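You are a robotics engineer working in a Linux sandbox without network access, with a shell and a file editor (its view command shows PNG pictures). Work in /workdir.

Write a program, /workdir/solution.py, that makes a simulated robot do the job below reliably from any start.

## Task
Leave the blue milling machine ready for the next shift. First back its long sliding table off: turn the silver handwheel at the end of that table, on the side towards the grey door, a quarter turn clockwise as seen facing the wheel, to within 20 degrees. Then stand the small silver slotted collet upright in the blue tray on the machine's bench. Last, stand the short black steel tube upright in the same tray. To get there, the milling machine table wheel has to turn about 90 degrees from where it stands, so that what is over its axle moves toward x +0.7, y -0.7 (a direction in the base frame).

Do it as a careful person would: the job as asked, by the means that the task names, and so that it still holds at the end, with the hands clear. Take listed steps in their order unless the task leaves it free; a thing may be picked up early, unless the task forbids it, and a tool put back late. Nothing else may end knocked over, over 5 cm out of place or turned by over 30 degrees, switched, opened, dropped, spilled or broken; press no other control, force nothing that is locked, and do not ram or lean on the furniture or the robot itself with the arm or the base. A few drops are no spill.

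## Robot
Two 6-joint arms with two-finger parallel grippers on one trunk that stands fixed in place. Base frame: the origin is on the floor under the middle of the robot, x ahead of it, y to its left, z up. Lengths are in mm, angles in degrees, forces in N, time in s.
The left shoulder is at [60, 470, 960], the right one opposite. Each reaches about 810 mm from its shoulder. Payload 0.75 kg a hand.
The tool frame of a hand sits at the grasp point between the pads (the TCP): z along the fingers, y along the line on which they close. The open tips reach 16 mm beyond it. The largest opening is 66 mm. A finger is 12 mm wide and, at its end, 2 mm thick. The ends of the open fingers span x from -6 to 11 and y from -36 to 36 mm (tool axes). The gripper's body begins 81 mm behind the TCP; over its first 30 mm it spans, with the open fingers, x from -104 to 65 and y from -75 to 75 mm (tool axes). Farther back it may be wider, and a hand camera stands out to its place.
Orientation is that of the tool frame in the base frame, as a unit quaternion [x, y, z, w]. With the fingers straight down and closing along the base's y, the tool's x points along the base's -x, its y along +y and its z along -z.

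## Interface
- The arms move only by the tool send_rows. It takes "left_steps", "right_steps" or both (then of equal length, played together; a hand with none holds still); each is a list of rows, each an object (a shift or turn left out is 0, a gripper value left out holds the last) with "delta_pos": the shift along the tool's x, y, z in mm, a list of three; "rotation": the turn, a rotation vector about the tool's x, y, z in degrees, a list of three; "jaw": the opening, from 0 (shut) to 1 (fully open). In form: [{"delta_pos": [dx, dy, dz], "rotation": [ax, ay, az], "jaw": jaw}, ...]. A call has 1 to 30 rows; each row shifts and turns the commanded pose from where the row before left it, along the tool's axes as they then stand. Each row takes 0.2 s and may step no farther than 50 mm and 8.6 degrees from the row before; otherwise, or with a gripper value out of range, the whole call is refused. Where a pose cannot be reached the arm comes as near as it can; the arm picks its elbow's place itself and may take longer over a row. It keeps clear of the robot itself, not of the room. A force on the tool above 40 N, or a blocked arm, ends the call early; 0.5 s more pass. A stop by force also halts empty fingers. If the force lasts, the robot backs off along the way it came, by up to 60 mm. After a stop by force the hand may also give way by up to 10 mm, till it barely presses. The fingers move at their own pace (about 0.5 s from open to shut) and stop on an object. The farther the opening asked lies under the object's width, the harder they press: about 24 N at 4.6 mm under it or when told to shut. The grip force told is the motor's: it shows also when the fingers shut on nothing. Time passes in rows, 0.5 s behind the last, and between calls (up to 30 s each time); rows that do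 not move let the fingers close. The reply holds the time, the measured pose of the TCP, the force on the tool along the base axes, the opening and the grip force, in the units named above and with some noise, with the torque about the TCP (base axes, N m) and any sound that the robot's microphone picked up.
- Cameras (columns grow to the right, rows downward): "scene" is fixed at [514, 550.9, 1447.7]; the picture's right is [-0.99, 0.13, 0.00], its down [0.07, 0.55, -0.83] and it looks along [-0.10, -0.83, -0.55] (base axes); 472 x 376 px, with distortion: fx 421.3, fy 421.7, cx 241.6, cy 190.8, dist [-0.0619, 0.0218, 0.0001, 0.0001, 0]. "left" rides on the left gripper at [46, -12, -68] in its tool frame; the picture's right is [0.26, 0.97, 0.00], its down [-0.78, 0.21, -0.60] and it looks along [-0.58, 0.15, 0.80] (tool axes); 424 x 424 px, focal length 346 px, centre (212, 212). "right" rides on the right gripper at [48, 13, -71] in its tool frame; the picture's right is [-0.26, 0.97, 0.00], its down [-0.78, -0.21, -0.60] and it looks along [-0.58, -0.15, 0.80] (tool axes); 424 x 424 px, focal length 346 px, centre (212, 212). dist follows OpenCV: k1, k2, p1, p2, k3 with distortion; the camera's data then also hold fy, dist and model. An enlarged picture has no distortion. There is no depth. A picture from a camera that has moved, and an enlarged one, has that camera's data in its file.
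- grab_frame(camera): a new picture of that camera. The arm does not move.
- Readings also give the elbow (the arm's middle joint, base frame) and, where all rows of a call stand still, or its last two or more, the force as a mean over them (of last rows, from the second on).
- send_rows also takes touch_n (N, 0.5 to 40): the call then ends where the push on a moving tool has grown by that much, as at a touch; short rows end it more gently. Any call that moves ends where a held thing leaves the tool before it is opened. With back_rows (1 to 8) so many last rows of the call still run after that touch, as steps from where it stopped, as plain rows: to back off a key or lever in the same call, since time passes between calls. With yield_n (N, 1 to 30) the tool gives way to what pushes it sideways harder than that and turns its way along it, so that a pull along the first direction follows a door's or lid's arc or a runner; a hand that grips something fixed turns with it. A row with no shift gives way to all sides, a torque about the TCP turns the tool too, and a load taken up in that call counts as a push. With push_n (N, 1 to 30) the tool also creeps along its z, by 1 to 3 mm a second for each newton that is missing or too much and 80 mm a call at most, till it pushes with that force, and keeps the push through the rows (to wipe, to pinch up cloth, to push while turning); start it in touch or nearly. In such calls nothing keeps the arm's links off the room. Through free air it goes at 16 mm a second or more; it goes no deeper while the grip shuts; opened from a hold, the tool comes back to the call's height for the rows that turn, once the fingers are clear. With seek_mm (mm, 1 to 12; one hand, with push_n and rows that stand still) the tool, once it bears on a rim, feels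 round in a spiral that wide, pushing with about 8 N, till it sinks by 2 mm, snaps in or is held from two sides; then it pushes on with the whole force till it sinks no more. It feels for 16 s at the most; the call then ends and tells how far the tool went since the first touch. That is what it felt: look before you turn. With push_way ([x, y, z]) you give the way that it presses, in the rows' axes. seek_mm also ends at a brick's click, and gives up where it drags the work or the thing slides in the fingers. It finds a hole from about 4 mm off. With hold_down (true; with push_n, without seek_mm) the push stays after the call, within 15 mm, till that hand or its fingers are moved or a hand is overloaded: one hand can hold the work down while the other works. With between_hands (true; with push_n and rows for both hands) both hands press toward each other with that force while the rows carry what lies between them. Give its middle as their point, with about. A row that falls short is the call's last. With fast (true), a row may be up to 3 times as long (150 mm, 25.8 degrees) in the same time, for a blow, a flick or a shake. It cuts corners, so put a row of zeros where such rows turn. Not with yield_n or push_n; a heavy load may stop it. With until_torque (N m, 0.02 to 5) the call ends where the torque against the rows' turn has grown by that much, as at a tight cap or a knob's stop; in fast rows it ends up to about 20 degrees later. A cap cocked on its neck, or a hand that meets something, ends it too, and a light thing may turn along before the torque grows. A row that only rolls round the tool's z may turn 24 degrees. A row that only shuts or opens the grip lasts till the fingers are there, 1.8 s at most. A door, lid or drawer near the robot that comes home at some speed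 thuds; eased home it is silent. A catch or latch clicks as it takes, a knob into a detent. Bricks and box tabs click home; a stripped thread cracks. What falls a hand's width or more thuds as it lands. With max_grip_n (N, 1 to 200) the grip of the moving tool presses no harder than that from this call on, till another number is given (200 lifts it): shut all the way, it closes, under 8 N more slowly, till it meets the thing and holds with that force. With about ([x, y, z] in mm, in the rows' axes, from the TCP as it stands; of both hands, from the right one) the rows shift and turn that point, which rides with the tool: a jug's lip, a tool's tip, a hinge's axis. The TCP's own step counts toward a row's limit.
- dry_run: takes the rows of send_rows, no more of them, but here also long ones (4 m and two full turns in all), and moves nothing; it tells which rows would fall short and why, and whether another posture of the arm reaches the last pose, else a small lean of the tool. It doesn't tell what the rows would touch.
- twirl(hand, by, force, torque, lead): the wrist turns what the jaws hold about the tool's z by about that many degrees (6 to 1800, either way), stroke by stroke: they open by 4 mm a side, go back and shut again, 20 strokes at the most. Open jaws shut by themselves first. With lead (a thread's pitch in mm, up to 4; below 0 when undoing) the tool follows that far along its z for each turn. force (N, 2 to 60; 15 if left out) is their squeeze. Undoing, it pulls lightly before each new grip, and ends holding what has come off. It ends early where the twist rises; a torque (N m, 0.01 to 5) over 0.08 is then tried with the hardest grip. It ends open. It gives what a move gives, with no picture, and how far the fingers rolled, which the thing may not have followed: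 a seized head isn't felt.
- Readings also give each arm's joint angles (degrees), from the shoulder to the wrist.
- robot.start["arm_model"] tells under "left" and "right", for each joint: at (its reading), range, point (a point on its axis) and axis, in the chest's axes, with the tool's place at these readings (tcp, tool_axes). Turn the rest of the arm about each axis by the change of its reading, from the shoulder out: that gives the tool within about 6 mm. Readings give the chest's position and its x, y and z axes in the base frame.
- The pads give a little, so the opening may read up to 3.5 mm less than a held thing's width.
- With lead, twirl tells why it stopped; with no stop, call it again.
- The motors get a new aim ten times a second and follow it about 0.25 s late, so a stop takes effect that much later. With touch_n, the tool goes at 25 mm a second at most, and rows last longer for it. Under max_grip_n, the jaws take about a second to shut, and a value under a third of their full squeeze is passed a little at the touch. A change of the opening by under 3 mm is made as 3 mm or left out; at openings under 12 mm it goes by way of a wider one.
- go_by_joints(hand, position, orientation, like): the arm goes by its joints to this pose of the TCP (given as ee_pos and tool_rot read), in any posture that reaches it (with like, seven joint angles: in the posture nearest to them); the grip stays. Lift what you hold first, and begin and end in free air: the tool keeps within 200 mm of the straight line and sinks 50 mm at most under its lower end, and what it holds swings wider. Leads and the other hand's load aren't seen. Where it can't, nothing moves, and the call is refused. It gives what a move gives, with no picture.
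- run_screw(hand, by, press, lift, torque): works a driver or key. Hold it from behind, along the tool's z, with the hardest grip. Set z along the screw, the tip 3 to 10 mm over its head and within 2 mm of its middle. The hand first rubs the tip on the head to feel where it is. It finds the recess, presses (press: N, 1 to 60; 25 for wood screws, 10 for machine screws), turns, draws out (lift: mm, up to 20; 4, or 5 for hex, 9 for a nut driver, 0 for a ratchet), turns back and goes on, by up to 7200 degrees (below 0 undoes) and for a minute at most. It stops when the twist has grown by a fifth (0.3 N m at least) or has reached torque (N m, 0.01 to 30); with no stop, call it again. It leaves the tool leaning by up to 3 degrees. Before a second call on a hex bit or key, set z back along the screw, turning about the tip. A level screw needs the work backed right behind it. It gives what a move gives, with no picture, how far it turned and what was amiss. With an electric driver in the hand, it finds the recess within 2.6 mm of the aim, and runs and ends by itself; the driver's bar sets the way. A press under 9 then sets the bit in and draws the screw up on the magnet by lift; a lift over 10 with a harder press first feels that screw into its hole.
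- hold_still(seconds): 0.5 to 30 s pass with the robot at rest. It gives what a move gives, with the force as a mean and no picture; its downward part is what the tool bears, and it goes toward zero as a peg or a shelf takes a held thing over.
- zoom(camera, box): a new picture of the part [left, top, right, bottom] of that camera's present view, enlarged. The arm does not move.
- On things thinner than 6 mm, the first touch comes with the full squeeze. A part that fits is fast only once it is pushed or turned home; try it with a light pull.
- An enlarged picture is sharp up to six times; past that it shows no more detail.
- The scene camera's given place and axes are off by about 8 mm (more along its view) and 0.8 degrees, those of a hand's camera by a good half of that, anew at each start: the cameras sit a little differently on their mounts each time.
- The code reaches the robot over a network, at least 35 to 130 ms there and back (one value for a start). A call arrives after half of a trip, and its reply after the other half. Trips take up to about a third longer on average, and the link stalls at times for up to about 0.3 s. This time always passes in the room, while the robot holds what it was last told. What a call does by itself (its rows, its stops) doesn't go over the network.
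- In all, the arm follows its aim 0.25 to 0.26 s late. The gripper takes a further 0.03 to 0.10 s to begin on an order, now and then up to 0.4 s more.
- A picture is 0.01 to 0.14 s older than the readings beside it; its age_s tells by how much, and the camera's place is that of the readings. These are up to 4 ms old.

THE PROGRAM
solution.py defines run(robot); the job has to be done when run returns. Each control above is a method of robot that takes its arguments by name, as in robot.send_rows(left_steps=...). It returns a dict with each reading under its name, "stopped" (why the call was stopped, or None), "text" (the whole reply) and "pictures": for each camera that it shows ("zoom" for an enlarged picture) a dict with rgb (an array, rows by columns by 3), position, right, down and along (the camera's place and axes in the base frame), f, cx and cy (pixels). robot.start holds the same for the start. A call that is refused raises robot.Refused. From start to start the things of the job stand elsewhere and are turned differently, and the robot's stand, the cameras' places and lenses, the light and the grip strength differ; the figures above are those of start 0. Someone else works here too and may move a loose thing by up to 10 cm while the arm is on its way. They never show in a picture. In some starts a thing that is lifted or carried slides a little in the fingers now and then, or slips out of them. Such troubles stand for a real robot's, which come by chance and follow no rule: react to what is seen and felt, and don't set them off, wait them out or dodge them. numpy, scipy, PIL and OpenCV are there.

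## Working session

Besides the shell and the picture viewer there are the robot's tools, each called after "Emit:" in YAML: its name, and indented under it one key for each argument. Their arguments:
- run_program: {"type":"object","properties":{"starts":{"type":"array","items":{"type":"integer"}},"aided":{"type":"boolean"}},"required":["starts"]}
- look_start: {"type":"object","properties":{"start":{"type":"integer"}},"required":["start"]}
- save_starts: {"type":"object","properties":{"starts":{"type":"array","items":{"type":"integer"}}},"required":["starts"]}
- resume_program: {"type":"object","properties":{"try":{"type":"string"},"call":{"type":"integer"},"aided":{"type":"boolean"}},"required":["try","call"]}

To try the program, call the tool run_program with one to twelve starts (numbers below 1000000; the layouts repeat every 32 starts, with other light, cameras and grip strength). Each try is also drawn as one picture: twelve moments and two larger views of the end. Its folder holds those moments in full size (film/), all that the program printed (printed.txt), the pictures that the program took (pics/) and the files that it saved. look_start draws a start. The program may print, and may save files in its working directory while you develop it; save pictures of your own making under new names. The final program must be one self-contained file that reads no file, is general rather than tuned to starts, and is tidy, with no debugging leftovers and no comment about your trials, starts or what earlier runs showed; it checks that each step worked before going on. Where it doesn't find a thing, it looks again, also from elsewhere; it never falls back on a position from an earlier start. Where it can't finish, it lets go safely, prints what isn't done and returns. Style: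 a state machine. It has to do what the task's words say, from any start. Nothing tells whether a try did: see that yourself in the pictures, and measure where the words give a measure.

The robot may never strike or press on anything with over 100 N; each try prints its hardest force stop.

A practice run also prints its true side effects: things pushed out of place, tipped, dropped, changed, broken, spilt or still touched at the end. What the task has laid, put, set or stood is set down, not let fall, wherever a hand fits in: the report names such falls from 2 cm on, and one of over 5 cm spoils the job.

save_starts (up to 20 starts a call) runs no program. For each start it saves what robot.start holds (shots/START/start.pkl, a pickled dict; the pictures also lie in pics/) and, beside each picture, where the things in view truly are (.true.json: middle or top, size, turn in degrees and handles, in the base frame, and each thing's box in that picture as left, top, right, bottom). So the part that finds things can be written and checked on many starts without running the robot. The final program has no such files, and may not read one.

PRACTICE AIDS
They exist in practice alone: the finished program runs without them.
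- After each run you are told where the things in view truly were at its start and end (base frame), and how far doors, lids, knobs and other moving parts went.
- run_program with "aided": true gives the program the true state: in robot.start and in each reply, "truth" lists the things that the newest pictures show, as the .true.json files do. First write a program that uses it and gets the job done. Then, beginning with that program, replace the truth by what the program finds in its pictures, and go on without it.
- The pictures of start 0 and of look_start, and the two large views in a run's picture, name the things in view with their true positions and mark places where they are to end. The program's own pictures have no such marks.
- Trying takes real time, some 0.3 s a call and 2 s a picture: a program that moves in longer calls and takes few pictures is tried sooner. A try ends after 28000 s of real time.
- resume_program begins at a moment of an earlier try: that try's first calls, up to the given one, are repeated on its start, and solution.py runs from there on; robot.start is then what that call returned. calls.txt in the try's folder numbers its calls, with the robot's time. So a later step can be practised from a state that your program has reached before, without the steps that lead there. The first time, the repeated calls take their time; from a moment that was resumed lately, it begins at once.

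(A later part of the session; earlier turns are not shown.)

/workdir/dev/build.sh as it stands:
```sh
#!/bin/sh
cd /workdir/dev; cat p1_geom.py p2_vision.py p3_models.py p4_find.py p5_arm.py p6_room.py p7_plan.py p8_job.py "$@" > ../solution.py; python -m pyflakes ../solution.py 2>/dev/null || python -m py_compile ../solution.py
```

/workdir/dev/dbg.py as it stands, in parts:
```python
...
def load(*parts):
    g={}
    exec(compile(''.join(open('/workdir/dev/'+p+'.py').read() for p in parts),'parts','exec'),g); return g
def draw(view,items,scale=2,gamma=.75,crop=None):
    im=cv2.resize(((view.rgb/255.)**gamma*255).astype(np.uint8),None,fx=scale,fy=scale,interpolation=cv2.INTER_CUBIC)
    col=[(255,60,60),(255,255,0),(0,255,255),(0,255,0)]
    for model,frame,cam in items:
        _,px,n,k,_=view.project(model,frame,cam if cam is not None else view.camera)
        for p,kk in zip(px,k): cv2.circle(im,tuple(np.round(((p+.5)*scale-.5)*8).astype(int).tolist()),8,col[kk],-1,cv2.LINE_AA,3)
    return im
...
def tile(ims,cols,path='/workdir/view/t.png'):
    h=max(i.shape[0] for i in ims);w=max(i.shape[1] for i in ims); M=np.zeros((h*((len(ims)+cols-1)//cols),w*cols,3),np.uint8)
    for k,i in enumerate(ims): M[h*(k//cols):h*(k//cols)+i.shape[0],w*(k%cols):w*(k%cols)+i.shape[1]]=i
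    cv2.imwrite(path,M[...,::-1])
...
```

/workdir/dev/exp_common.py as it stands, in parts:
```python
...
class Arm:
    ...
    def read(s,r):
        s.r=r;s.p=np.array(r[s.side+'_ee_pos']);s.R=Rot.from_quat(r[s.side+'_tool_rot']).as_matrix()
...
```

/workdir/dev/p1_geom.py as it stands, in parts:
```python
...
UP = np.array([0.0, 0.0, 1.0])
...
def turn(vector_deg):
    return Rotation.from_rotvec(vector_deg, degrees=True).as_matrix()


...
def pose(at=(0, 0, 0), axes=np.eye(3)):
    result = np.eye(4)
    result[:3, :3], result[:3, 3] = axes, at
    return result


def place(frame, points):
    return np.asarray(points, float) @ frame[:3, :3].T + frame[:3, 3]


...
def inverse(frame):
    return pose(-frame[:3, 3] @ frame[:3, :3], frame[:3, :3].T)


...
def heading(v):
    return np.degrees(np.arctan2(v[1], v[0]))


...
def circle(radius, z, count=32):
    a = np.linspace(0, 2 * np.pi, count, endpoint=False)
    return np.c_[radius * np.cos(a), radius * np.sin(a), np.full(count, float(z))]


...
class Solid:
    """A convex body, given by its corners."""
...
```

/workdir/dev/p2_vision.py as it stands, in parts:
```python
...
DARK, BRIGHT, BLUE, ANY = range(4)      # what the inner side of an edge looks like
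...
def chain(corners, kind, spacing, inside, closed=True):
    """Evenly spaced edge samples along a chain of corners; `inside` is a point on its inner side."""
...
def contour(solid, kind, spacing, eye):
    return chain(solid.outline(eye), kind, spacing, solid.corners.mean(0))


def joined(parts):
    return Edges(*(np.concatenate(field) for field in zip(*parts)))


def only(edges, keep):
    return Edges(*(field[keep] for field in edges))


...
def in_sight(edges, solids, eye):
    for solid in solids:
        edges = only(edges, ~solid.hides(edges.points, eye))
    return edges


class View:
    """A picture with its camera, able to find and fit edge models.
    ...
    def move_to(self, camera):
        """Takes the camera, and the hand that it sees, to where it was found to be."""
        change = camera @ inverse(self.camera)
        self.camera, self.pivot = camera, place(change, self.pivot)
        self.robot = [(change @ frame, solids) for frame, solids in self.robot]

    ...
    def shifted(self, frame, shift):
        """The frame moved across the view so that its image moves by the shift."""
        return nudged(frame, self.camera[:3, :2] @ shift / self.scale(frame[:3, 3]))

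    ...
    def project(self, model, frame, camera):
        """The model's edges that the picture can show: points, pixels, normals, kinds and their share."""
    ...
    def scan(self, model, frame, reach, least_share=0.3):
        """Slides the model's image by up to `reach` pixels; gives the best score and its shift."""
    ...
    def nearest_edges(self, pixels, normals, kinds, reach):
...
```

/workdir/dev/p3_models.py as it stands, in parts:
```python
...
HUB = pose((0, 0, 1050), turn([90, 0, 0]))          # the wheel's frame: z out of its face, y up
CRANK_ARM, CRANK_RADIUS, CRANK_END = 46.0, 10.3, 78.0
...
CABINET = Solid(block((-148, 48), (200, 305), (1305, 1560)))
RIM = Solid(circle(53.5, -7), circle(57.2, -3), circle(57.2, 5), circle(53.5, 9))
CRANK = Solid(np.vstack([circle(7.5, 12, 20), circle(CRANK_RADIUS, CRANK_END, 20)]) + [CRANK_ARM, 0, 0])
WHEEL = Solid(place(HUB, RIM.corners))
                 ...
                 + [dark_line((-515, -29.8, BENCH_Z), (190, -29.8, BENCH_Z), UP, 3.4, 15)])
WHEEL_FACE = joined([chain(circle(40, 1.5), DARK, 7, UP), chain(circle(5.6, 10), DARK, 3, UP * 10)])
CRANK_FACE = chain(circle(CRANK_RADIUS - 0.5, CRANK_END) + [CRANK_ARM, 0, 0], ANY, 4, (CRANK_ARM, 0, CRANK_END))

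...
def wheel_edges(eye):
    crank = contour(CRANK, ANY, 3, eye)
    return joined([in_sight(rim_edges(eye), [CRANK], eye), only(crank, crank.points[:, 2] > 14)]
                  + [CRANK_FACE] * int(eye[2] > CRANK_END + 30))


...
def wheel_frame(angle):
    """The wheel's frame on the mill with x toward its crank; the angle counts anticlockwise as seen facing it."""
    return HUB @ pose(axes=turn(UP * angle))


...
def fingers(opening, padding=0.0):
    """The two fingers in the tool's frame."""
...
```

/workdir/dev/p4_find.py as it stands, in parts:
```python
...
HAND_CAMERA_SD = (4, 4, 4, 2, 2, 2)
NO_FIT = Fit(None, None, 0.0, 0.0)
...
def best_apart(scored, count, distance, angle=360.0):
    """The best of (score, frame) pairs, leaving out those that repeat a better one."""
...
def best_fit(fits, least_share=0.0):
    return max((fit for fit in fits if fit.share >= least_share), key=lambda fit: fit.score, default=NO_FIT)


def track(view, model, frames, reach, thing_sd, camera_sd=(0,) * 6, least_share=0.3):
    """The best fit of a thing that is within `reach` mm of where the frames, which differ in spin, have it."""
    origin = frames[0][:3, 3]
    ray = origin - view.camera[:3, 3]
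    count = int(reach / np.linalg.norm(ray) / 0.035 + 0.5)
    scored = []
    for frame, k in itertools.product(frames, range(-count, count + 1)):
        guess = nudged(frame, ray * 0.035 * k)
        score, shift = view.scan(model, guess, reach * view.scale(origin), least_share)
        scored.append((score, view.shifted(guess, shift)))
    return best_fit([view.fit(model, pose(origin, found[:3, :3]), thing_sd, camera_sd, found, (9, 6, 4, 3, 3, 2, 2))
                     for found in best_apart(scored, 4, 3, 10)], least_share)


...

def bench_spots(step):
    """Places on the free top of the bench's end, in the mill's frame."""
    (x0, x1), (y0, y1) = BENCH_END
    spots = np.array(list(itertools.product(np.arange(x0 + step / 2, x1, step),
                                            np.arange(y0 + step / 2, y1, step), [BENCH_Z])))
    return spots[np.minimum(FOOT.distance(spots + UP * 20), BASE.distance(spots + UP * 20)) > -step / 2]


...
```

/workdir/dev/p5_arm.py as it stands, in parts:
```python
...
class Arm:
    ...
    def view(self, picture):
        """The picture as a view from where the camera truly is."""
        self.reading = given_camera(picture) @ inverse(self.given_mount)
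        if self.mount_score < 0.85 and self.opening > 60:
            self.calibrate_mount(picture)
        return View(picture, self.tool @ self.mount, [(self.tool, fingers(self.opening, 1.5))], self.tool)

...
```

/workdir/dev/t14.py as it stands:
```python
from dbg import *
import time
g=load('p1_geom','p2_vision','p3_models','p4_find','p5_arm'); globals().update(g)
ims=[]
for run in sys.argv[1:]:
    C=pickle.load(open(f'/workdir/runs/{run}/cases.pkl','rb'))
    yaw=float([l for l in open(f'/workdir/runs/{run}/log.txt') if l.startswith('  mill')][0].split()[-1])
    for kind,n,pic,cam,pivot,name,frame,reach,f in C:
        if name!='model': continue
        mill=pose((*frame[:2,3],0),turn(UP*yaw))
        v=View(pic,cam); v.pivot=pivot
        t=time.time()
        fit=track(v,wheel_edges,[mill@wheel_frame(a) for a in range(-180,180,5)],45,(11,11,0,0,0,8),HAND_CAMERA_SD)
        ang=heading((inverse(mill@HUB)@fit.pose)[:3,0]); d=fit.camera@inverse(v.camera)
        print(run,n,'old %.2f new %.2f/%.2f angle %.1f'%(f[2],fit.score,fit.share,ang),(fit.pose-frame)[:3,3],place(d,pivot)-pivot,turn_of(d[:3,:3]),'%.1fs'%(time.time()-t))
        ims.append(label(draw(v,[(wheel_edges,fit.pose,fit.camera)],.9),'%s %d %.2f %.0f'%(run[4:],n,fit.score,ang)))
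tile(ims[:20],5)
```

View /workdir/view/t.png

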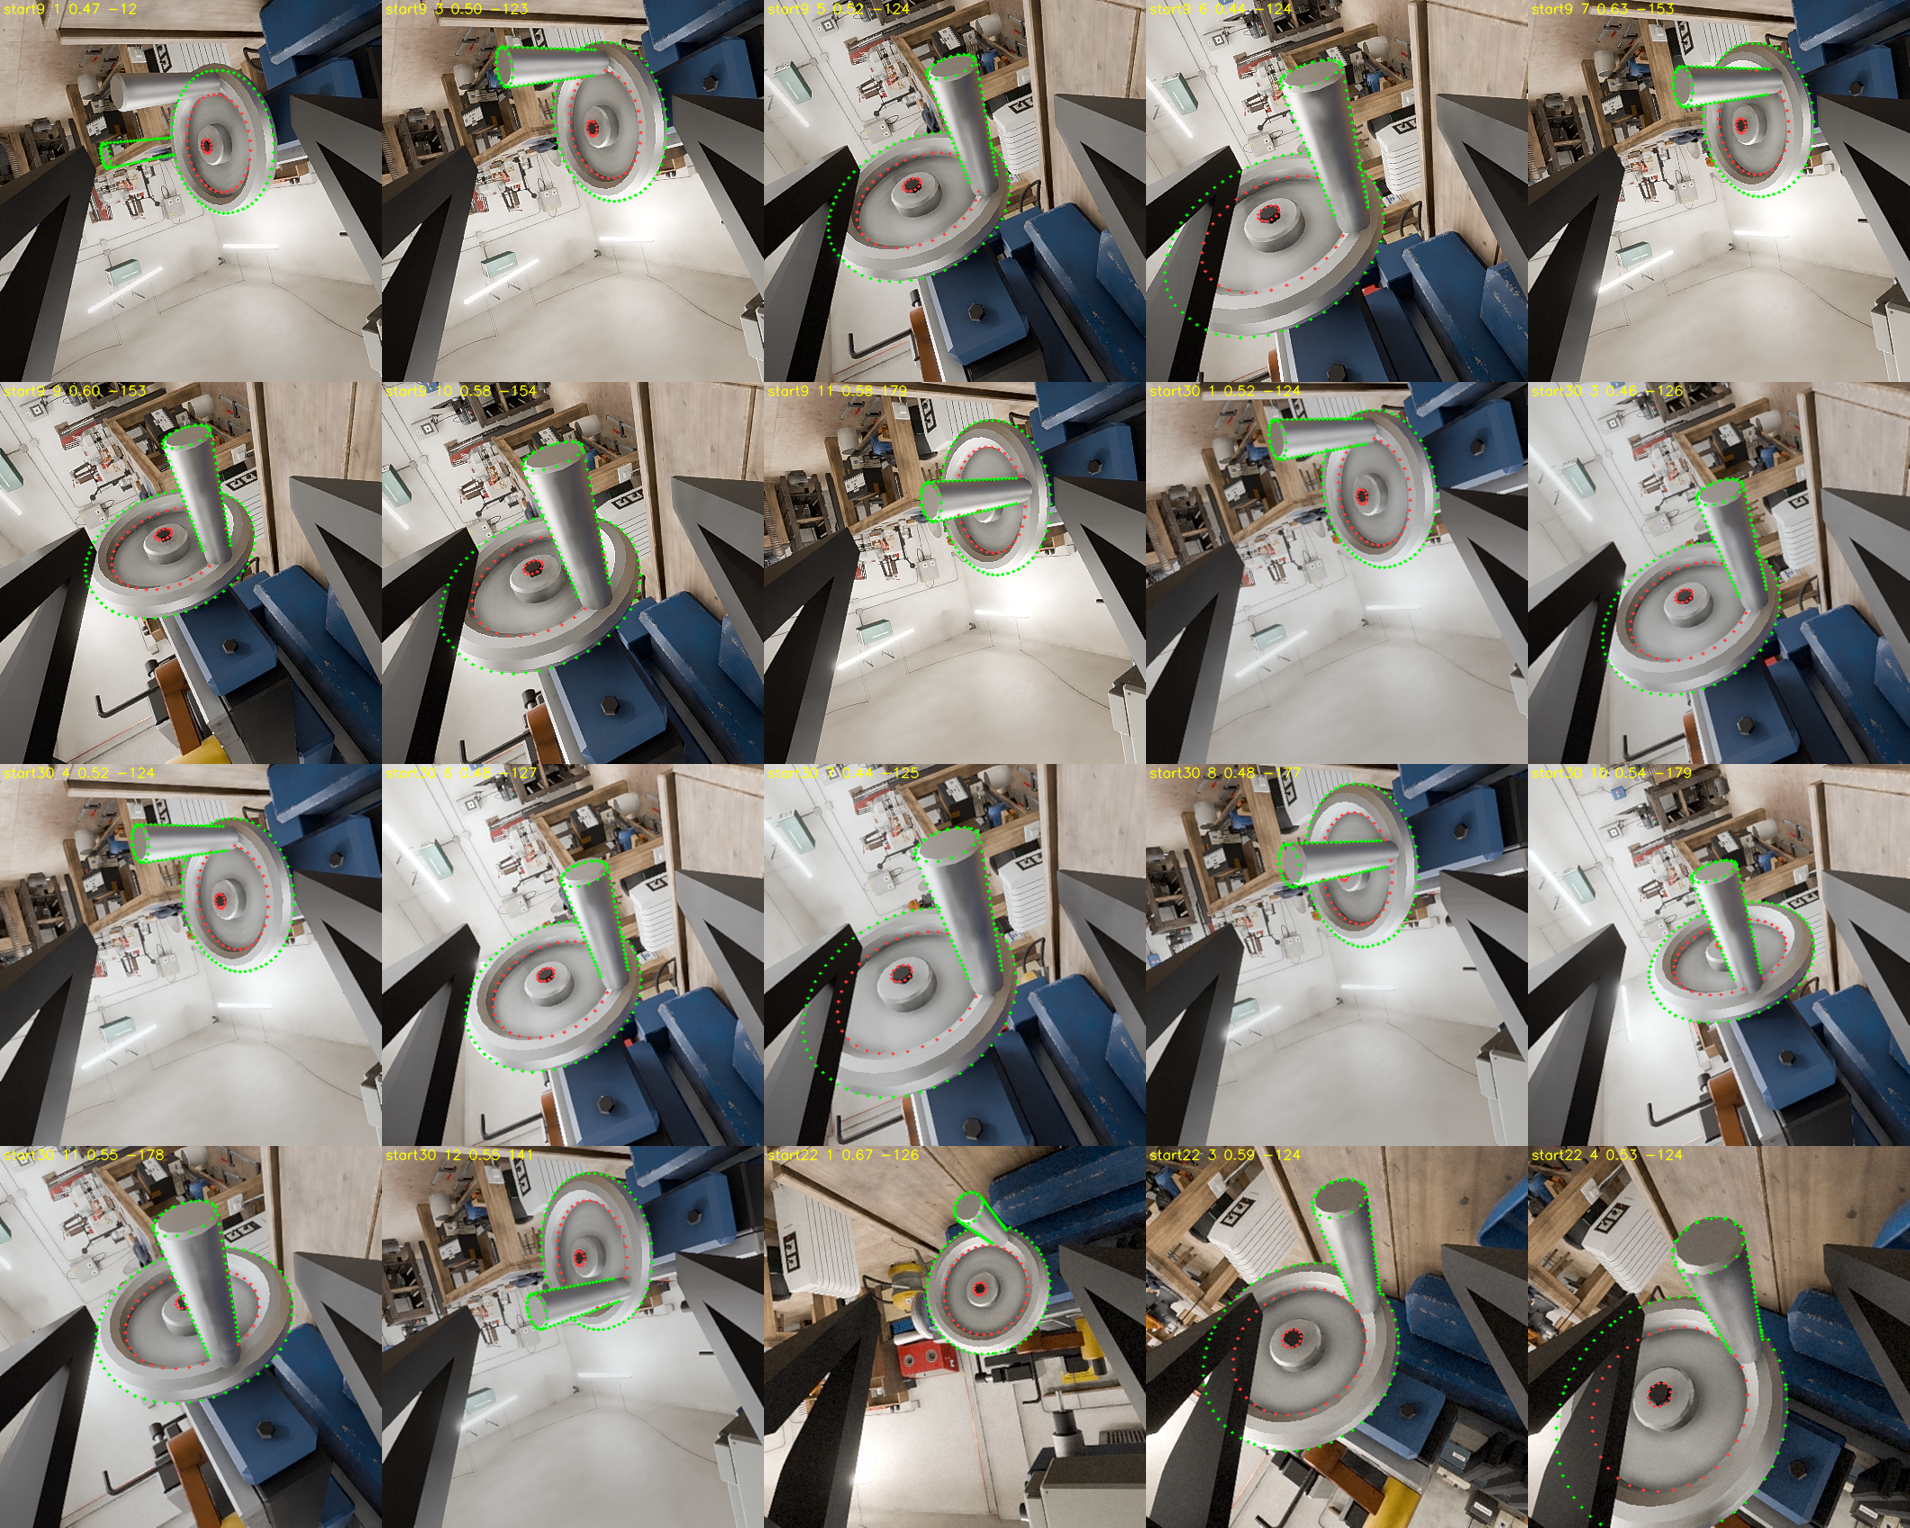

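```bash
cd /workdir/dev; cat > t15.py <<'E'
from dbg import *
import time
g=load('p1_geom','p2_vision','p3_models','p4_find','p5_arm'); globals().update(g)
cases=[]
if not os.path.exists('/tmp/wc.pkl'):
  for run in ['014_start9','014_start30','014_start22','014_start6']:
    C=pickle.load(open(f'/workdir/runs/{run}/cases.pkl','rb'))
    yaw=float([l for l in open(f'/workdir/runs/{run}/log.txt') if l.startswith('  mill')][0].split()[-1])
    for kind,n,pic,cam,pivot,name,frame,reach,f in C:
        if name!='model': continue
        mill=pose((*frame[:2,3],0),turn(UP*yaw))
        v=View(pic,cam); v.pivot=pivot
        angs=range(-180,180,5) if (run,n)!=('014_start9',1) else range(-135,-110,3)
        fit=track(v,wheel_edges,[mill@wheel_frame(a) for a in angs],45,(11,11,0,0,0,8),HAND_CAMERA_SD)
        cases.append((pic,fit.camera,place(fit.camera@inverse(cam),pivot),fit.pose))
  pickle.dump(cases,open('/tmp/wc.pkl','wb'))
cases=pickle.load(open('/tmp/wc.pkl','rb'))
V=[]
for pic,cam,pivot,fr in cases:
    v=View(pic,cam); v.pivot=pivot
    tool=pose(pivot,cam[:3,:3]@np.array([[-0.26,0.97,0],[-0.78,-0.21,-0.60],[-0.58,-0.15,0.80]]))
    v.screens=[(tool,fingers(66,3))]; V.append((v,fr))
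P=dict(r1=53.5,z1=-7,r2=57.2,z2=-3,z3=5,r4=53.5,z4=9,cb=7.5,cr=10.3,ce=78,ch=1.5,cf=9.3,fr=40,fz=1.5,br=5.6,bz=10,arm=46,ir=45,iz=9,hr=14,hz=7)
def make(P):
    rim=Solid(circle(P['r1'],P['z1']),circle(P['r2'],P['z2']),circle(P['r2'],P['z3']),circle(P['r4'],P['z4']))
    o=np.array([P['arm'],0,0])
    crank=Solid(np.vstack([circle(P['cb'],12,20),circle(P['cr'],P['ce']-P['ch'],20),circle(P['cf'],P['ce'],20)])+o)
    parts=dict(face=chain(circle(P['fr'],P['fz']),DARK,7,UP),bolt=chain(circle(P['br'],P['bz']),DARK,3,UP*P['bz']),
               inner=chain(circle(P['ir'],P['iz']),ANY,7,UP),hub=chain(circle(P['hr'],P['hz']),ANY,5,UP))
    cap=chain(circle(P['cf'],P['ce'])+o,ANY,4,o+UP*P['ce'])
    def pieces(eye):
        c=contour(crank,ANY,3,eye)
        d={k:in_sight(e,[crank],eye) for k,e in {**parts,'rim':contour(rim,ANY,6,eye)}.items()}
        d['crank']=only(c,c.points[:,2]>14)
        if eye[2]>P['ce']+15: d['cap']=cap
        return d
    return (lambda eye: joined(list(pieces(eye).values()))),pieces
def score(P,keep=False):
    m,_=make(P); s=[]
    for i,(v,fr) in enumerate(V):
        f=v.fit(m,fr,(5,5,0,0,0,4),(3,3,3,1,1,1),reaches=(4,3,2) if keep else (3,2)); s.append(f.score)
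        if keep: v.move_to(f.camera); V[i]=(v,f.pose)
    return np.mean(s)
best=score(P,True); best=score(P); print(best)
for it,step in enumerate((1.5,1,1,.5)):
    for k in P:
        if k=='r2' or k=='z4': continue
        for sg in (1,-1):
            ok=False
            while True:
                Q=dict(P); Q[k]+=sg*step*(0.5 if k in('cb','cr','cf','br','ch') else 1)
                if Q['ch']<0.1: break
                s=score(Q)
                if s>best+1e-4: best,P,ok=s,Q,True
                else: break
            if ok: break
    score(P,True); best=score(P); print('%.3f'%best,P,flush=True)
m,pieces=make(P); acc={}
for v,fr in V:
    for k in pieces(place(inverse(fr),v.camera[:3,3])):
        pts,px,n,kinds,_=v.project(lambda eye:pieces(eye)[k],fr,v.camera)
        if len(px): gp,q=v.nearest_edges(px,n,kinds,2); acc.setdefault(k,[]).append((q*(abs(gp)<1.5)).mean())
print({k:round(np.mean(a),2) for k,a in acc.items()})
tile([draw(v,[(m,fr,None)],1.4) for v,fr in [V[i] for i in (0,3,9,15,18,23)]],3)
E
time python t15.py
```

```text
0.5574134240685309
0.606 {'r1': 55.0, 'z1': -7, 'r2': 57.2, 'z2': -1.5, 'z3': 3.5, 'r4': 52.0, 'z4': 9, 'cb': 7.5, 'cr': 10.3, 'ce': 78, 'ch': 0.75, 'cf': 8.55, 'fr': 38.5, 'fz': 1.5, 'br': 4.85, 'bz': 10, 'arm': 46, 'ir': 46.5, 'iz': 9, 'hr': 14, 'hz': 7}
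0.629 {'r1': 55.0, 'z1': -7, 'r2': 57.2, 'z2': -2.5, 'z3': 3.5, 'r4': 53.0, 'z4': 9, 'cb': 7.5, 'cr': 10.3, 'ce': 78, 'ch': 1.25, 'cf': 8.55, 'fr': 39.5, 'fz': 0.5, 'br': 4.85, 'bz': 10, 'arm': 46, 'ir': 46.5, 'iz': 9, 'hr': 14, 'hz': 7}
0.629 {'r1': 55.0, 'z1': -7, 'r2': 57.2, 'z2': -2.5, 'z3': 4.5, 'r4': 53.0, 'z4': 9, 'cb': 7.5, 'cr': 10.3, 'ce': 78, 'ch': 1.25, 'cf': 8.55, 'fr': 39.5, 'fz': 0.5, 'br': 4.85, 'bz': 10, 'arm': 46, 'ir': 46.5, 'iz': 10, 'hr': 14, 'hz': 7}
0.636 {'r1': 55.0, 'z1': -7, 'r2': 57.2, 'z2': -1.5, 'z3': 4.5, 'r4': 53.0, 'z4': 9, 'cb': 7.5, 'cr': 10.3, 'ce': 78, 'ch': 1.25, 'cf': 8.55, 'fr': 39.5, 'fz': 0.5, 'br': 4.85, 'bz': 10, 'arm': 46, 'ir': 46.0, 'iz': 9.5, 'hr': 14, 'hz': 7}
{'face': np.float64(0.42), 'bolt': np.float64(0.52), 'inner': np.float64(0.68), 'hub': np.float64(0.61), 'rim': np.float64(0.66), 'crank': np.float64(0.71), 'cap': np.float64(0.62)}
real	1m29.002s
user	1m28.846s
sys	0m0.259s
```

View /workdir/view/t.png

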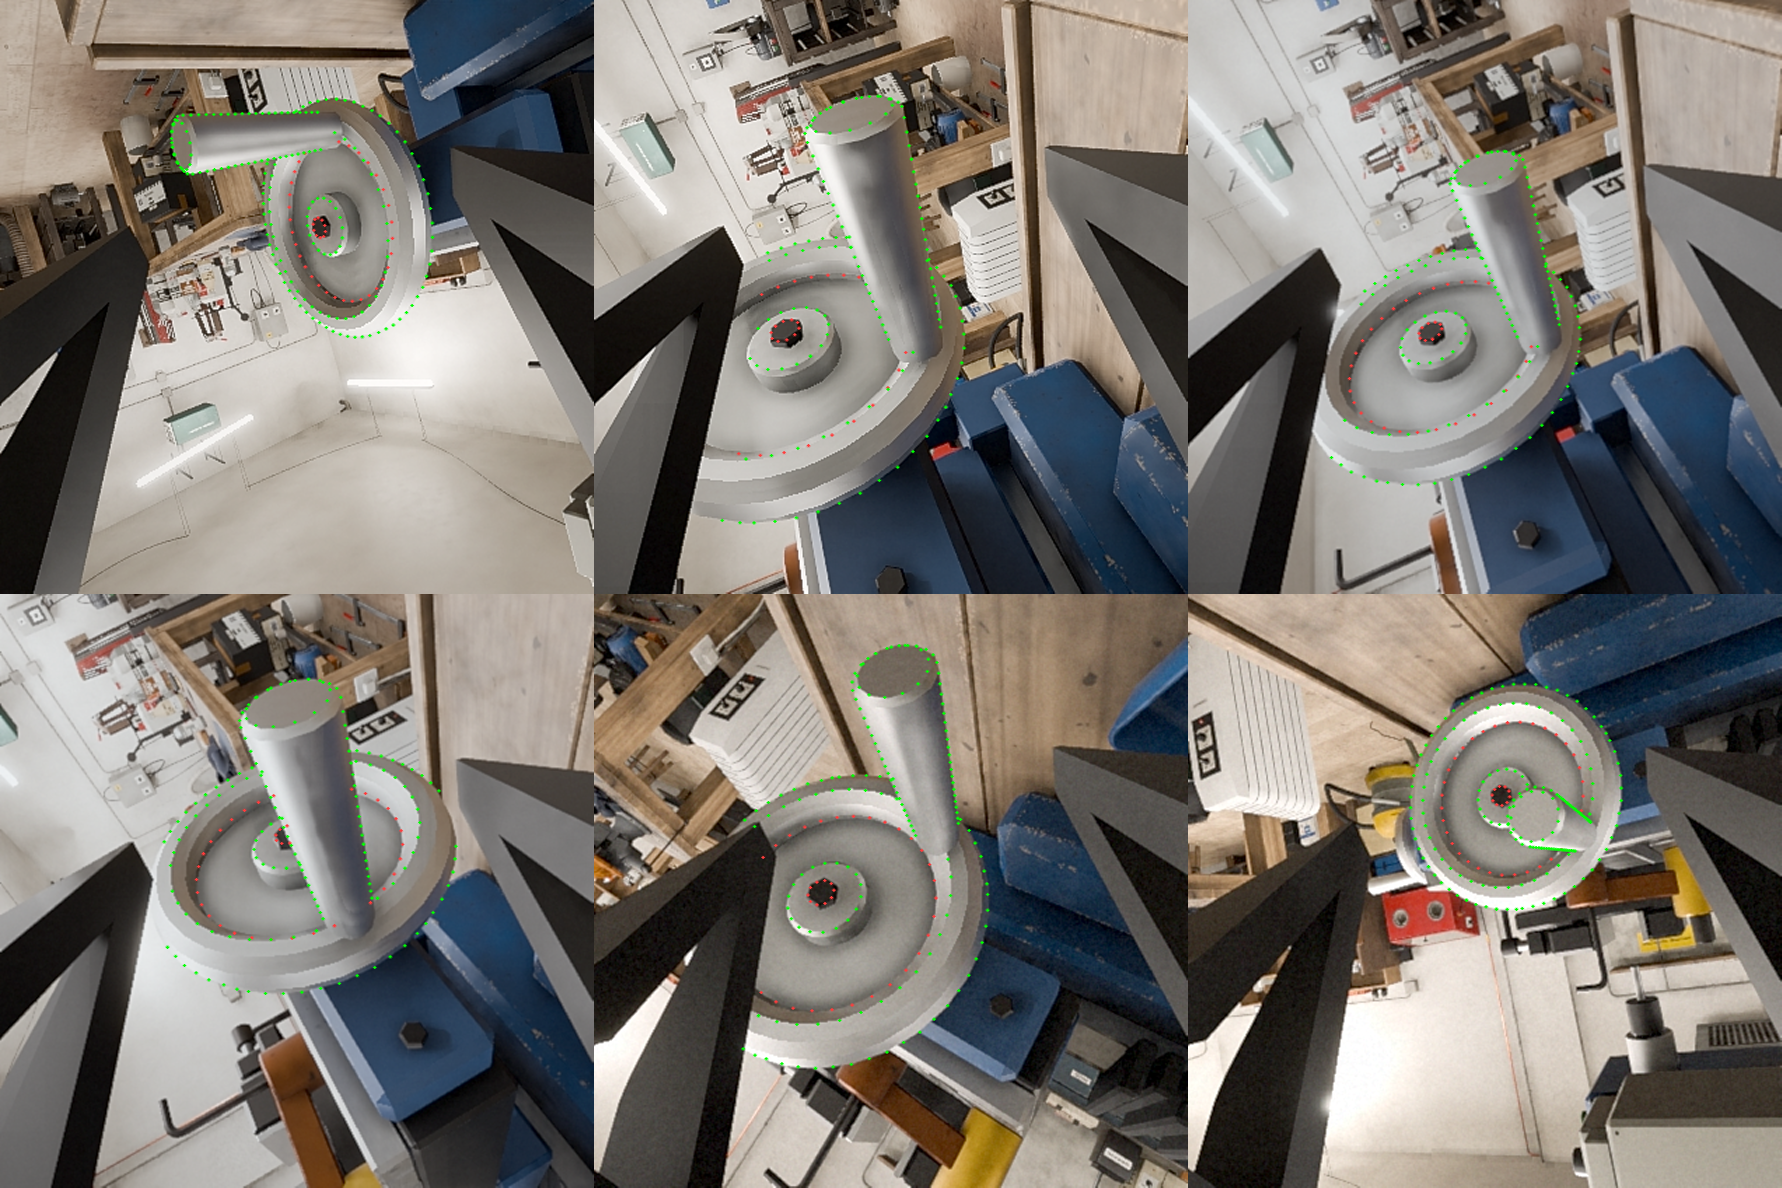

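```bash
cd /workdir/dev; python - <<'E'
def sub(f,a,b):
    s=open(f).read(); assert s.count(a)==1,(f,a,s.count(a)); open(f,'w').write(s.replace(a,b))
sub('p3_models.py','circle(53.5, -7), circle(57.2, -3), circle(57.2, 5), circle(53.5, 9))','circle(55, -7), circle(57.2, -2), circle(57.2, 4.5), circle(53, 9))')
sub('p3_models.py','CRANK = Solid(np.vstack([circle(7.5, 12, 20), circle(CRANK_RADIUS, CRANK_END, 20)]) + [CRANK_ARM, 0, 0])',
'''CRANK = Solid(*(circle(radius, z, 20) + [CRANK_ARM, 0, 0]
                for radius, z in ((7.5, 12), (CRANK_RADIUS, CRANK_END - 1.3), (8.6, CRANK_END))))''')
sub('p3_models.py','WHEEL_FACE = joined([chain(circle(40, 1.5), DARK, 7, UP), chain(circle(5.6, 10), DARK, 3, UP * 10)])',
'''WHEEL_FACE = joined([chain(circle(radius, z), kind, spacing, UP * z) for radius, z, kind, spacing
                     in ((46, 9.5, ANY, 8), (39.5, 0.5, DARK, 10), (14, 7, ANY, 5), (4.9, 10, DARK, 3))])''')
sub('p3_models.py','circle(CRANK_RADIUS - 0.5, CRANK_END) + [CRANK_ARM, 0, 0], ANY, 4,','circle(8.6, CRANK_END) + [CRANK_ARM, 0, 0], ANY, 3,')
sub('p3_models.py','crank = contour(CRANK, ANY, 3, eye)','crank = contour(CRANK, ANY, 2, eye)')
sub('p3_models.py','int(eye[2] > CRANK_END + 30)','int(eye[2] > CRANK_END + 15)')
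sub('p4_find.py','best_apart(scored, 4, 3, 10)]','best_apart(scored, 4 + len(frames) // 8, 3, 10)]')
E
sed -i 's/^        ims.append/        mv=v.camera; v.move_to(fit.camera); alt=[track(v,wheel_edges,[pose(fit.pose[:3,3],(mill@wheel_frame(ang+a))[:3,:3])],3,(2,2,0,0,0,3),(1,1,1,.5,.5,.5)).score for a in range(25,340,10)]; print("      alt %.2f"%max(alt))\n&/' t14.py
python t14.py 014_start9 014_start30 014_start22 | paste - - | cut -c1-150; cat t5.py | head -40
```

```text
014_start9 1 old 0.37 new 0.45/1.00 angle -11.8 [12.36  4.51 -0.  ] [-1.63 -0.6  -3.69] [-1.45  2.07  1.23] 2.0s	      alt 0.41
014_start9 3 old 0.45 new 0.61/1.00 angle -124.2 [-5.22 -7.72 -0.  ] [ 0.69  1.02 -2.28] [ 1.41  1.36 -1.32] 2.1s	      alt 0.51
014_start9 5 old 0.56 new 0.61/1.00 angle -123.7 [-4.69 -0.21 -0.  ] [ 0.62  0.03 -1.25] [-0.18 -0.36 -2.09] 2.9s	      alt 0.48
014_start9 6 old 0.54 new 0.52/1.00 angle -124.8 [-1.02 -1.81 -0.  ] [0.14 0.24 0.31] [-0.99 -0.03 -0.41] 3.9s	      alt 0.42
014_start9 7 old 0.41 new 0.69/1.00 angle -153.9 [ 0.09 -1.23 -0.  ] [-0.01  0.16  2.75] [ 0.59 -0.99  0.92] 2.0s	      alt 0.47
014_start9 9 old 0.59 new 0.68/1.00 angle -153.8 [-1.18  0.61 -0.  ] [ 0.16 -0.08 -0.6 ] [-0.17  0.65 -1.41] 2.7s	      alt 0.46
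014_start9 10 old 0.60 new 0.63/1.00 angle -153.7 [-0.85 -0.31 -0.  ] [0.11 0.04 0.15] [ 0.06  0.04 -0.08] 3.4s	      alt 0.43
014_start9 11 old 0.40 new 0.67/1.00 angle 178.4 [-0.62 -1.81 -0.  ] [0.08 0.24 1.58] [ 0.24 -0.9  -0.49] 2.0s	      alt 0.42
014_start30 1 old 0.41 new 0.58/1.00 angle -123.9 [-2.15  3.68  0.  ] [ 0.28 -0.49  1.47] [ 4.   -0.32 -0.29] 2.1s	      alt 0.46
014_start30 3 old 0.25 new 0.48/1.00 angle -126.8 [-8.24 16.74  0.  ] [ 1.09 -2.21 -1.61] [ 0.51  0.86 -3.14] 3.4s	      alt 0.40
014_start30 4 old 0.37 new 0.57/1.00 angle -124.6 [-1.69  0.37  0.  ] [ 0.22 -0.05 -0.18] [0.35 0.42 0.39] 2.3s	      alt 0.46
014_start30 6 old 0.49 new 0.49/1.00 angle -126.5 [-7.32 15.23  0.  ] [ 0.97 -2.01 -1.93] [ 0.47  0.33 -3.21] 3.7s	      alt 0.43
014_start30 7 old 0.47 new 0.50/1.00 angle -124.9 [ 0.99 -2.95  0.  ] [-0.13  0.39  0.43] [-0.85 -0.74 -0.51] 4.6s	      alt 0.37
014_start30 8 old 0.40 new 0.65/1.00 angle -178.4 [-0.85 -5.46  0.  ] [0.11 0.72 7.53] [ 1.44 -3.93  2.66] 2.3s	      alt 0.42
014_start30 10 old 0.50 new 0.63/1.00 angle -179.2 [-3.26 11.81  0.  ] [ 0.43 -1.56 -1.3 ] [-0.28  0.61 -4.12] 3.0s	      alt 0.41
014_start30 11 old 0.55 new 0.66/1.00 angle -177.9 [ 0.36 -4.34  0.  ] [-0.05  0.57  1.69] [-0.2  -0.72  1.38] 3.6s	      alt 0.44
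014_start30 12 old 0.46 new 0.63/1.00 angle 140.8 [-0.93 -1.62  0.  ] [0.12 0.21 4.53] [ 1.53 -1.88  2.99] 2.3s	      alt 0.46
014_start22 1 old 0.63 new 0.69/1.00 angle -124.6 [21.56 13.56 -0.  ] [-2.85 -1.79  3.94] [-0.9  -0.67 -1.28] 2.4s	      alt 0.54
014_start22 3 old 0.68 new 0.64/1.00 angle -122.5 [-1.33 -1.17 -0.  ] [0.18 0.15 4.95] [-0.88 -1.7  -0.07] 3.9s	      alt 0.49
014_start22 4 old 0.61 new 0.55/0.96 angle -124.3 [-0.96 -0.8  -0.  ] [0.13 0.11 0.21] [-0.    0.01 -0.4 ] 4.9s	      alt 0.46
014_start22 5 old 0.63 new 0.67/1.00 angle -178.4 [-0.49 -5.8  -0.  ] [ 0.07  0.77 -2.77] [-0.83  1.67 -0.53] 2.1s	      alt 0.51
014_start22 7 old 0.62 new 0.69/1.00 angle -175.9 [-1.02 -2.31 -0.  ] [0.13 0.31 1.98] [-0.74 -0.83 -0.08] 2.6s	      alt 0.47
014_start22 8 old 0.60 new 0.65/1.00 angle -178.2 [-0.65 -0.39 -0.  ] [0.09 0.05 0.48] [-0.23  0.2  -0.52] 3.6s	      alt 0.43
014_start22 9 old 0.64 new 0.71/1.00 angle 139.3 [-0.9  -3.88 -0.  ] [ 0.12  0.51 -1.36] [-0.31  0.8  -0.47] 2.1s	      alt 0.52
import os; os.environ['OMP_NUM_THREADS']=os.environ['OPENBLAS_NUM_THREADS']='1'
from dbg import *
import time
globals().update(load('p1_geom','p2_vision','p3_models','p4_find')); cv2.setNumThreads(1)
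def one(s):
    st=pickle.load(open(f'../shots/{s}/start.pkl','rb')); T=true_poses(s); t0=time.time()
    v=View(st['pictures']['scene']); f=find_mill(v,[np.array([60,k*470,960.]) for k in(1,-1)]); d=inverse(T['mill'])@f.pose
    out='%d mill %.2f %.2f %s %.1f t%.1f'%(s,f.score,f.share,d[:2,3].round(),turn_of(d[:3,:3])[2],time.time()-t0)
    v.camera=f.camera; v.screens=[(f.pose,MILL_SOLIDS)]; t0=time.time(); I=inverse(f.pose); J=inverse(T['mill'])
    g=find_tray(v,f.pose); a,b=I@g.pose,J@T['tray']; out+=' | tray %.2f %s %.1f t%.1f'%(g.score,(a-b)[:2,3].round(),(heading(a[:,0])-heading(b[:,0])+90)%180-90,time.time()-t0)
    for th in (COLLET,TUBE):
        g=find_standing(v,th,place(f.pose,bench_spots(60)),40); out+=' | %s %.2f %s'%(th.name,g.score,(I@g.pose-J@T[th.name])[:2,3].round())
    return out
if __name__=='__main__':
    import multiprocessing as mp
    with mp.get_context('fork').Pool(2) as p:
        for o in p.imap(one,range(40)): print(o,flush=True)
```

```bash
cd /workdir/dev; python - <<'E'
def sub(f,a,b):
    s=open(f).read(); assert s.count(a)==1,(f,a,s.count(a)); open(f,'w').write(s.replace(a,b))
sub('p4_find.py','best_apart(scored, 4 + len(frames) // 8, 3, 10)]','best_apart(scored, 4, 3, 10)]')
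sub('p4_find.py','def bench_spots(step):','''def crank_angle(mill, wheel):
    return heading((inverse(mill @ HUB) @ wheel)[:3, 0])


def find_wheel(view, mill, angles, reach):
    """The fit of the wheel within `reach` mm of where the mill has it, with its crank near one of the angles."""
    thing_sd = (reach / 4, reach / 4, 0, 0, 0, 8)
    rim = track(view, rim_edges, [mill @ HUB], reach, thing_sd, HAND_CAMERA_SD)
    if rim is NO_FIT:
        return NO_FIT
    hub, scored = place(view.camera @ inverse(rim.camera), rim.pose[:3, 3]), []
    for angle, tilt, yaw in itertools.product(angles, (-4, 0, 4), (-4, 0, 4)):
        guess = pose(hub, mill[:3, :3] @ turn([tilt, 0, yaw]) @ wheel_frame(angle)[:3, :3])
        score, shift = view.scan(wheel_edges, guess, 6)
        scored.append((score, view.shifted(guess, shift)))
    return best_fit([view.fit(wheel_edges, mill @ wheel_frame(crank_angle(mill, found)), thing_sd, HAND_CAMERA_SD, found)
                     for found in best_apart(scored, 10, 5, 7)])


def bench_spots(step):''')
E
sed -i 's/fit=track(v,wheel_edges,\[mill@wheel_frame(a) for a in range(-180,180,5)\].*/fit=find_wheel(v,mill,range(-180,180,5),45)/; /alt=\[/d' t14.py
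python t14.py 014_start9 014_start30 014_start22 014_start6 | cut -c1-150
```

```text
014_start9 1 old 0.37 new 0.64/1.00 angle -125.3 [  3.65 -13.05  -0.  ] [-0.46  1.65 -7.  ] [ 1.59  3.86 -2.37] 1.2s
014_start9 3 old 0.45 new 0.61/1.00 angle -122.7 [-5.12 -7.07 -0.  ] [ 0.65  0.89 -3.25] [ 1.52  1.   -1.12] 1.2s
014_start9 5 old 0.56 new 0.60/1.00 angle -124.3 [-4.54 -0.34 -0.  ] [ 0.57  0.04 -0.62] [-0.26 -0.   -2.18] 1.2s
014_start9 6 old 0.54 new 0.52/1.00 angle -124.8 [-1.03 -1.82 -0.  ] [0.13 0.23 0.31] [-0.98 -0.03 -0.41] 1.2s
014_start9 7 old 0.41 new 0.69/1.00 angle -153.6 [ 0.23 -1.2  -0.  ] [-0.03  0.15  2.13] [ 0.6  -1.28  0.92] 1.2s
014_start9 9 old 0.59 new 0.68/1.00 angle -153.6 [-1.16  0.62 -0.  ] [ 0.15 -0.08 -0.92] [-0.17  0.49 -1.41] 1.2s
014_start9 10 old 0.60 new 0.63/1.00 angle -153.7 [-0.85 -0.31 -0.  ] [0.11 0.04 0.15] [ 0.06  0.04 -0.08] 1.2s
014_start9 11 old 0.40 new 0.67/1.00 angle 178.4 [-0.63 -1.81 -0.  ] [0.08 0.23 1.59] [ 0.24 -0.89 -0.49] 1.2s
014_start30 1 old 0.41 new 0.59/1.00 angle -123.5 [-2.17  3.84  0.  ] [ 0.27 -0.49  1.17] [ 3.98 -0.45 -0.22] 1.2s
014_start30 3 old 0.25 new 0.53/1.00 angle -126.3 [-8.15 13.6   0.  ] [ 1.03 -1.72 -2.23] [ 0.6   0.48 -4.45] 1.3s
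014_start30 4 old 0.37 new 0.57/1.00 angle -124.5 [-1.71  0.39  0.  ] [ 0.22 -0.05 -0.19] [0.36 0.42 0.4 ] 1.3s
014_start30 6 old 0.49 new 0.57/1.00 angle -126.7 [-6.81 12.    0.  ] [ 0.86 -1.52 -1.75] [ 0.66  0.57 -4.64] 1.3s
014_start30 7 old 0.47 new 0.51/1.00 angle -125.7 [ 1.31 -2.95  0.  ] [-0.17  0.37  1.14] [-0.88 -0.03 -0.5 ] 1.2s
014_start30 8 old 0.40 new 0.65/1.00 angle -178.4 [-0.85 -5.5   0.  ] [0.11 0.7  7.52] [ 1.44 -3.94  2.65] 1.2s
014_start30 10 old 0.50 new 0.63/1.00 angle -178.9 [-3.18 11.86  0.  ] [ 0.4  -1.5  -1.91] [-0.25  0.3  -4.14] 1.2s
014_start30 11 old 0.55 new 0.66/1.00 angle -177.9 [ 0.37 -4.36  0.  ] [-0.05  0.55  1.68] [-0.2  -0.73  1.37] 1.2s
014_start30 12 old 0.46 new 0.63/1.00 angle 140.8 [-0.93 -1.64  0.  ] [0.12 0.21 4.54] [ 1.53 -1.88  2.99] 1.2s
014_start22 1 old 0.63 new 0.69/1.00 angle -124.9 [21.55 13.56 -0.  ] [-2.72 -1.71  4.17] [-0.74 -0.51 -1.33] 1.2s
014_start22 3 old 0.68 new 0.64/1.00 angle -123.5 [-1.52 -1.28 -0.  ] [0.19 0.16 5.67] [-0.43 -1.18 -0.13] 1.2s
014_start22 4 old 0.61 new 0.55/0.96 angle -124.6 [-0.95 -0.88 -0.  ] [0.12 0.11 0.39] [ 0.18  0.2  -0.41] 1.2s
014_start22 5 old 0.63 new 0.67/1.00 angle -178.4 [-0.5  -5.84 -0.  ] [ 0.06  0.74 -2.77] [-0.83  1.66 -0.53] 1.2s
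014_start22 7 old 0.62 new 0.69/1.00 angle -176.5 [-1.32 -2.06 -0.  ] [0.17 0.26 2.87] [-0.36 -0.43 -0.07] 1.2s
014_start22 8 old 0.60 new 0.65/1.00 angle -177.9 [-0.61 -0.43 -0.  ] [0.08 0.05 0.16] [-0.37  0.05 -0.5 ] 1.2s
014_start22 9 old 0.64 new 0.71/1.00 angle 139.3 [-0.9  -3.91 -0.  ] [ 0.11  0.49 -1.37] [-0.31  0.8  -0.47] 1.2s
014_start6 1 old 0.62 new 0.72/1.00 angle -123.8 [4.14 4.34 0.  ] [-0.52 -0.55  1.04] [-1.31  0.58 -1.34] 1.2s
014_start6 3 old 0.56 new 0.64/1.00 angle -124.5 [-1.34  0.67  0.  ] [ 0.17 -0.08  2.  ] [-0.31 -0.33 -0.38] 1.2s
014_start6 4 old 0.62 new 0.58/0.93 angle -124.9 [-1.2  -1.79  0.  ] [ 0.15  0.23 -0.45] [-0.24 -0.07 -0.46] 1.1s
014_start6 5 old 0.63 new 0.66/1.00 angle -170.0 [ 0.01 -5.64  0.  ] [-0.    0.71 -0.03] [-1.15  0.97 -0.54] 1.2s
014_start6 7 old 0.58 new 0.66/1.00 angle -170.0 [-1.24  0.37  0.  ] [ 0.16 -0.05  2.09] [-0.75 -0.2  -0.63] 1.2s
014_start6 8 old 0.60 new 0.59/1.00 angle -170.6 [-0.91 -0.95  0.  ] [ 0.12  0.12 -0.11] [ 0.36  0.52 -0.3 ] 1.2s
014_start6 9 old 0.67 new 0.67/1.00 angle 145.6 [-2.74 -3.95  0.  ] [ 0.35  0.5  -1.13] [-0.41  0.07 -0.06] 1.2s
```

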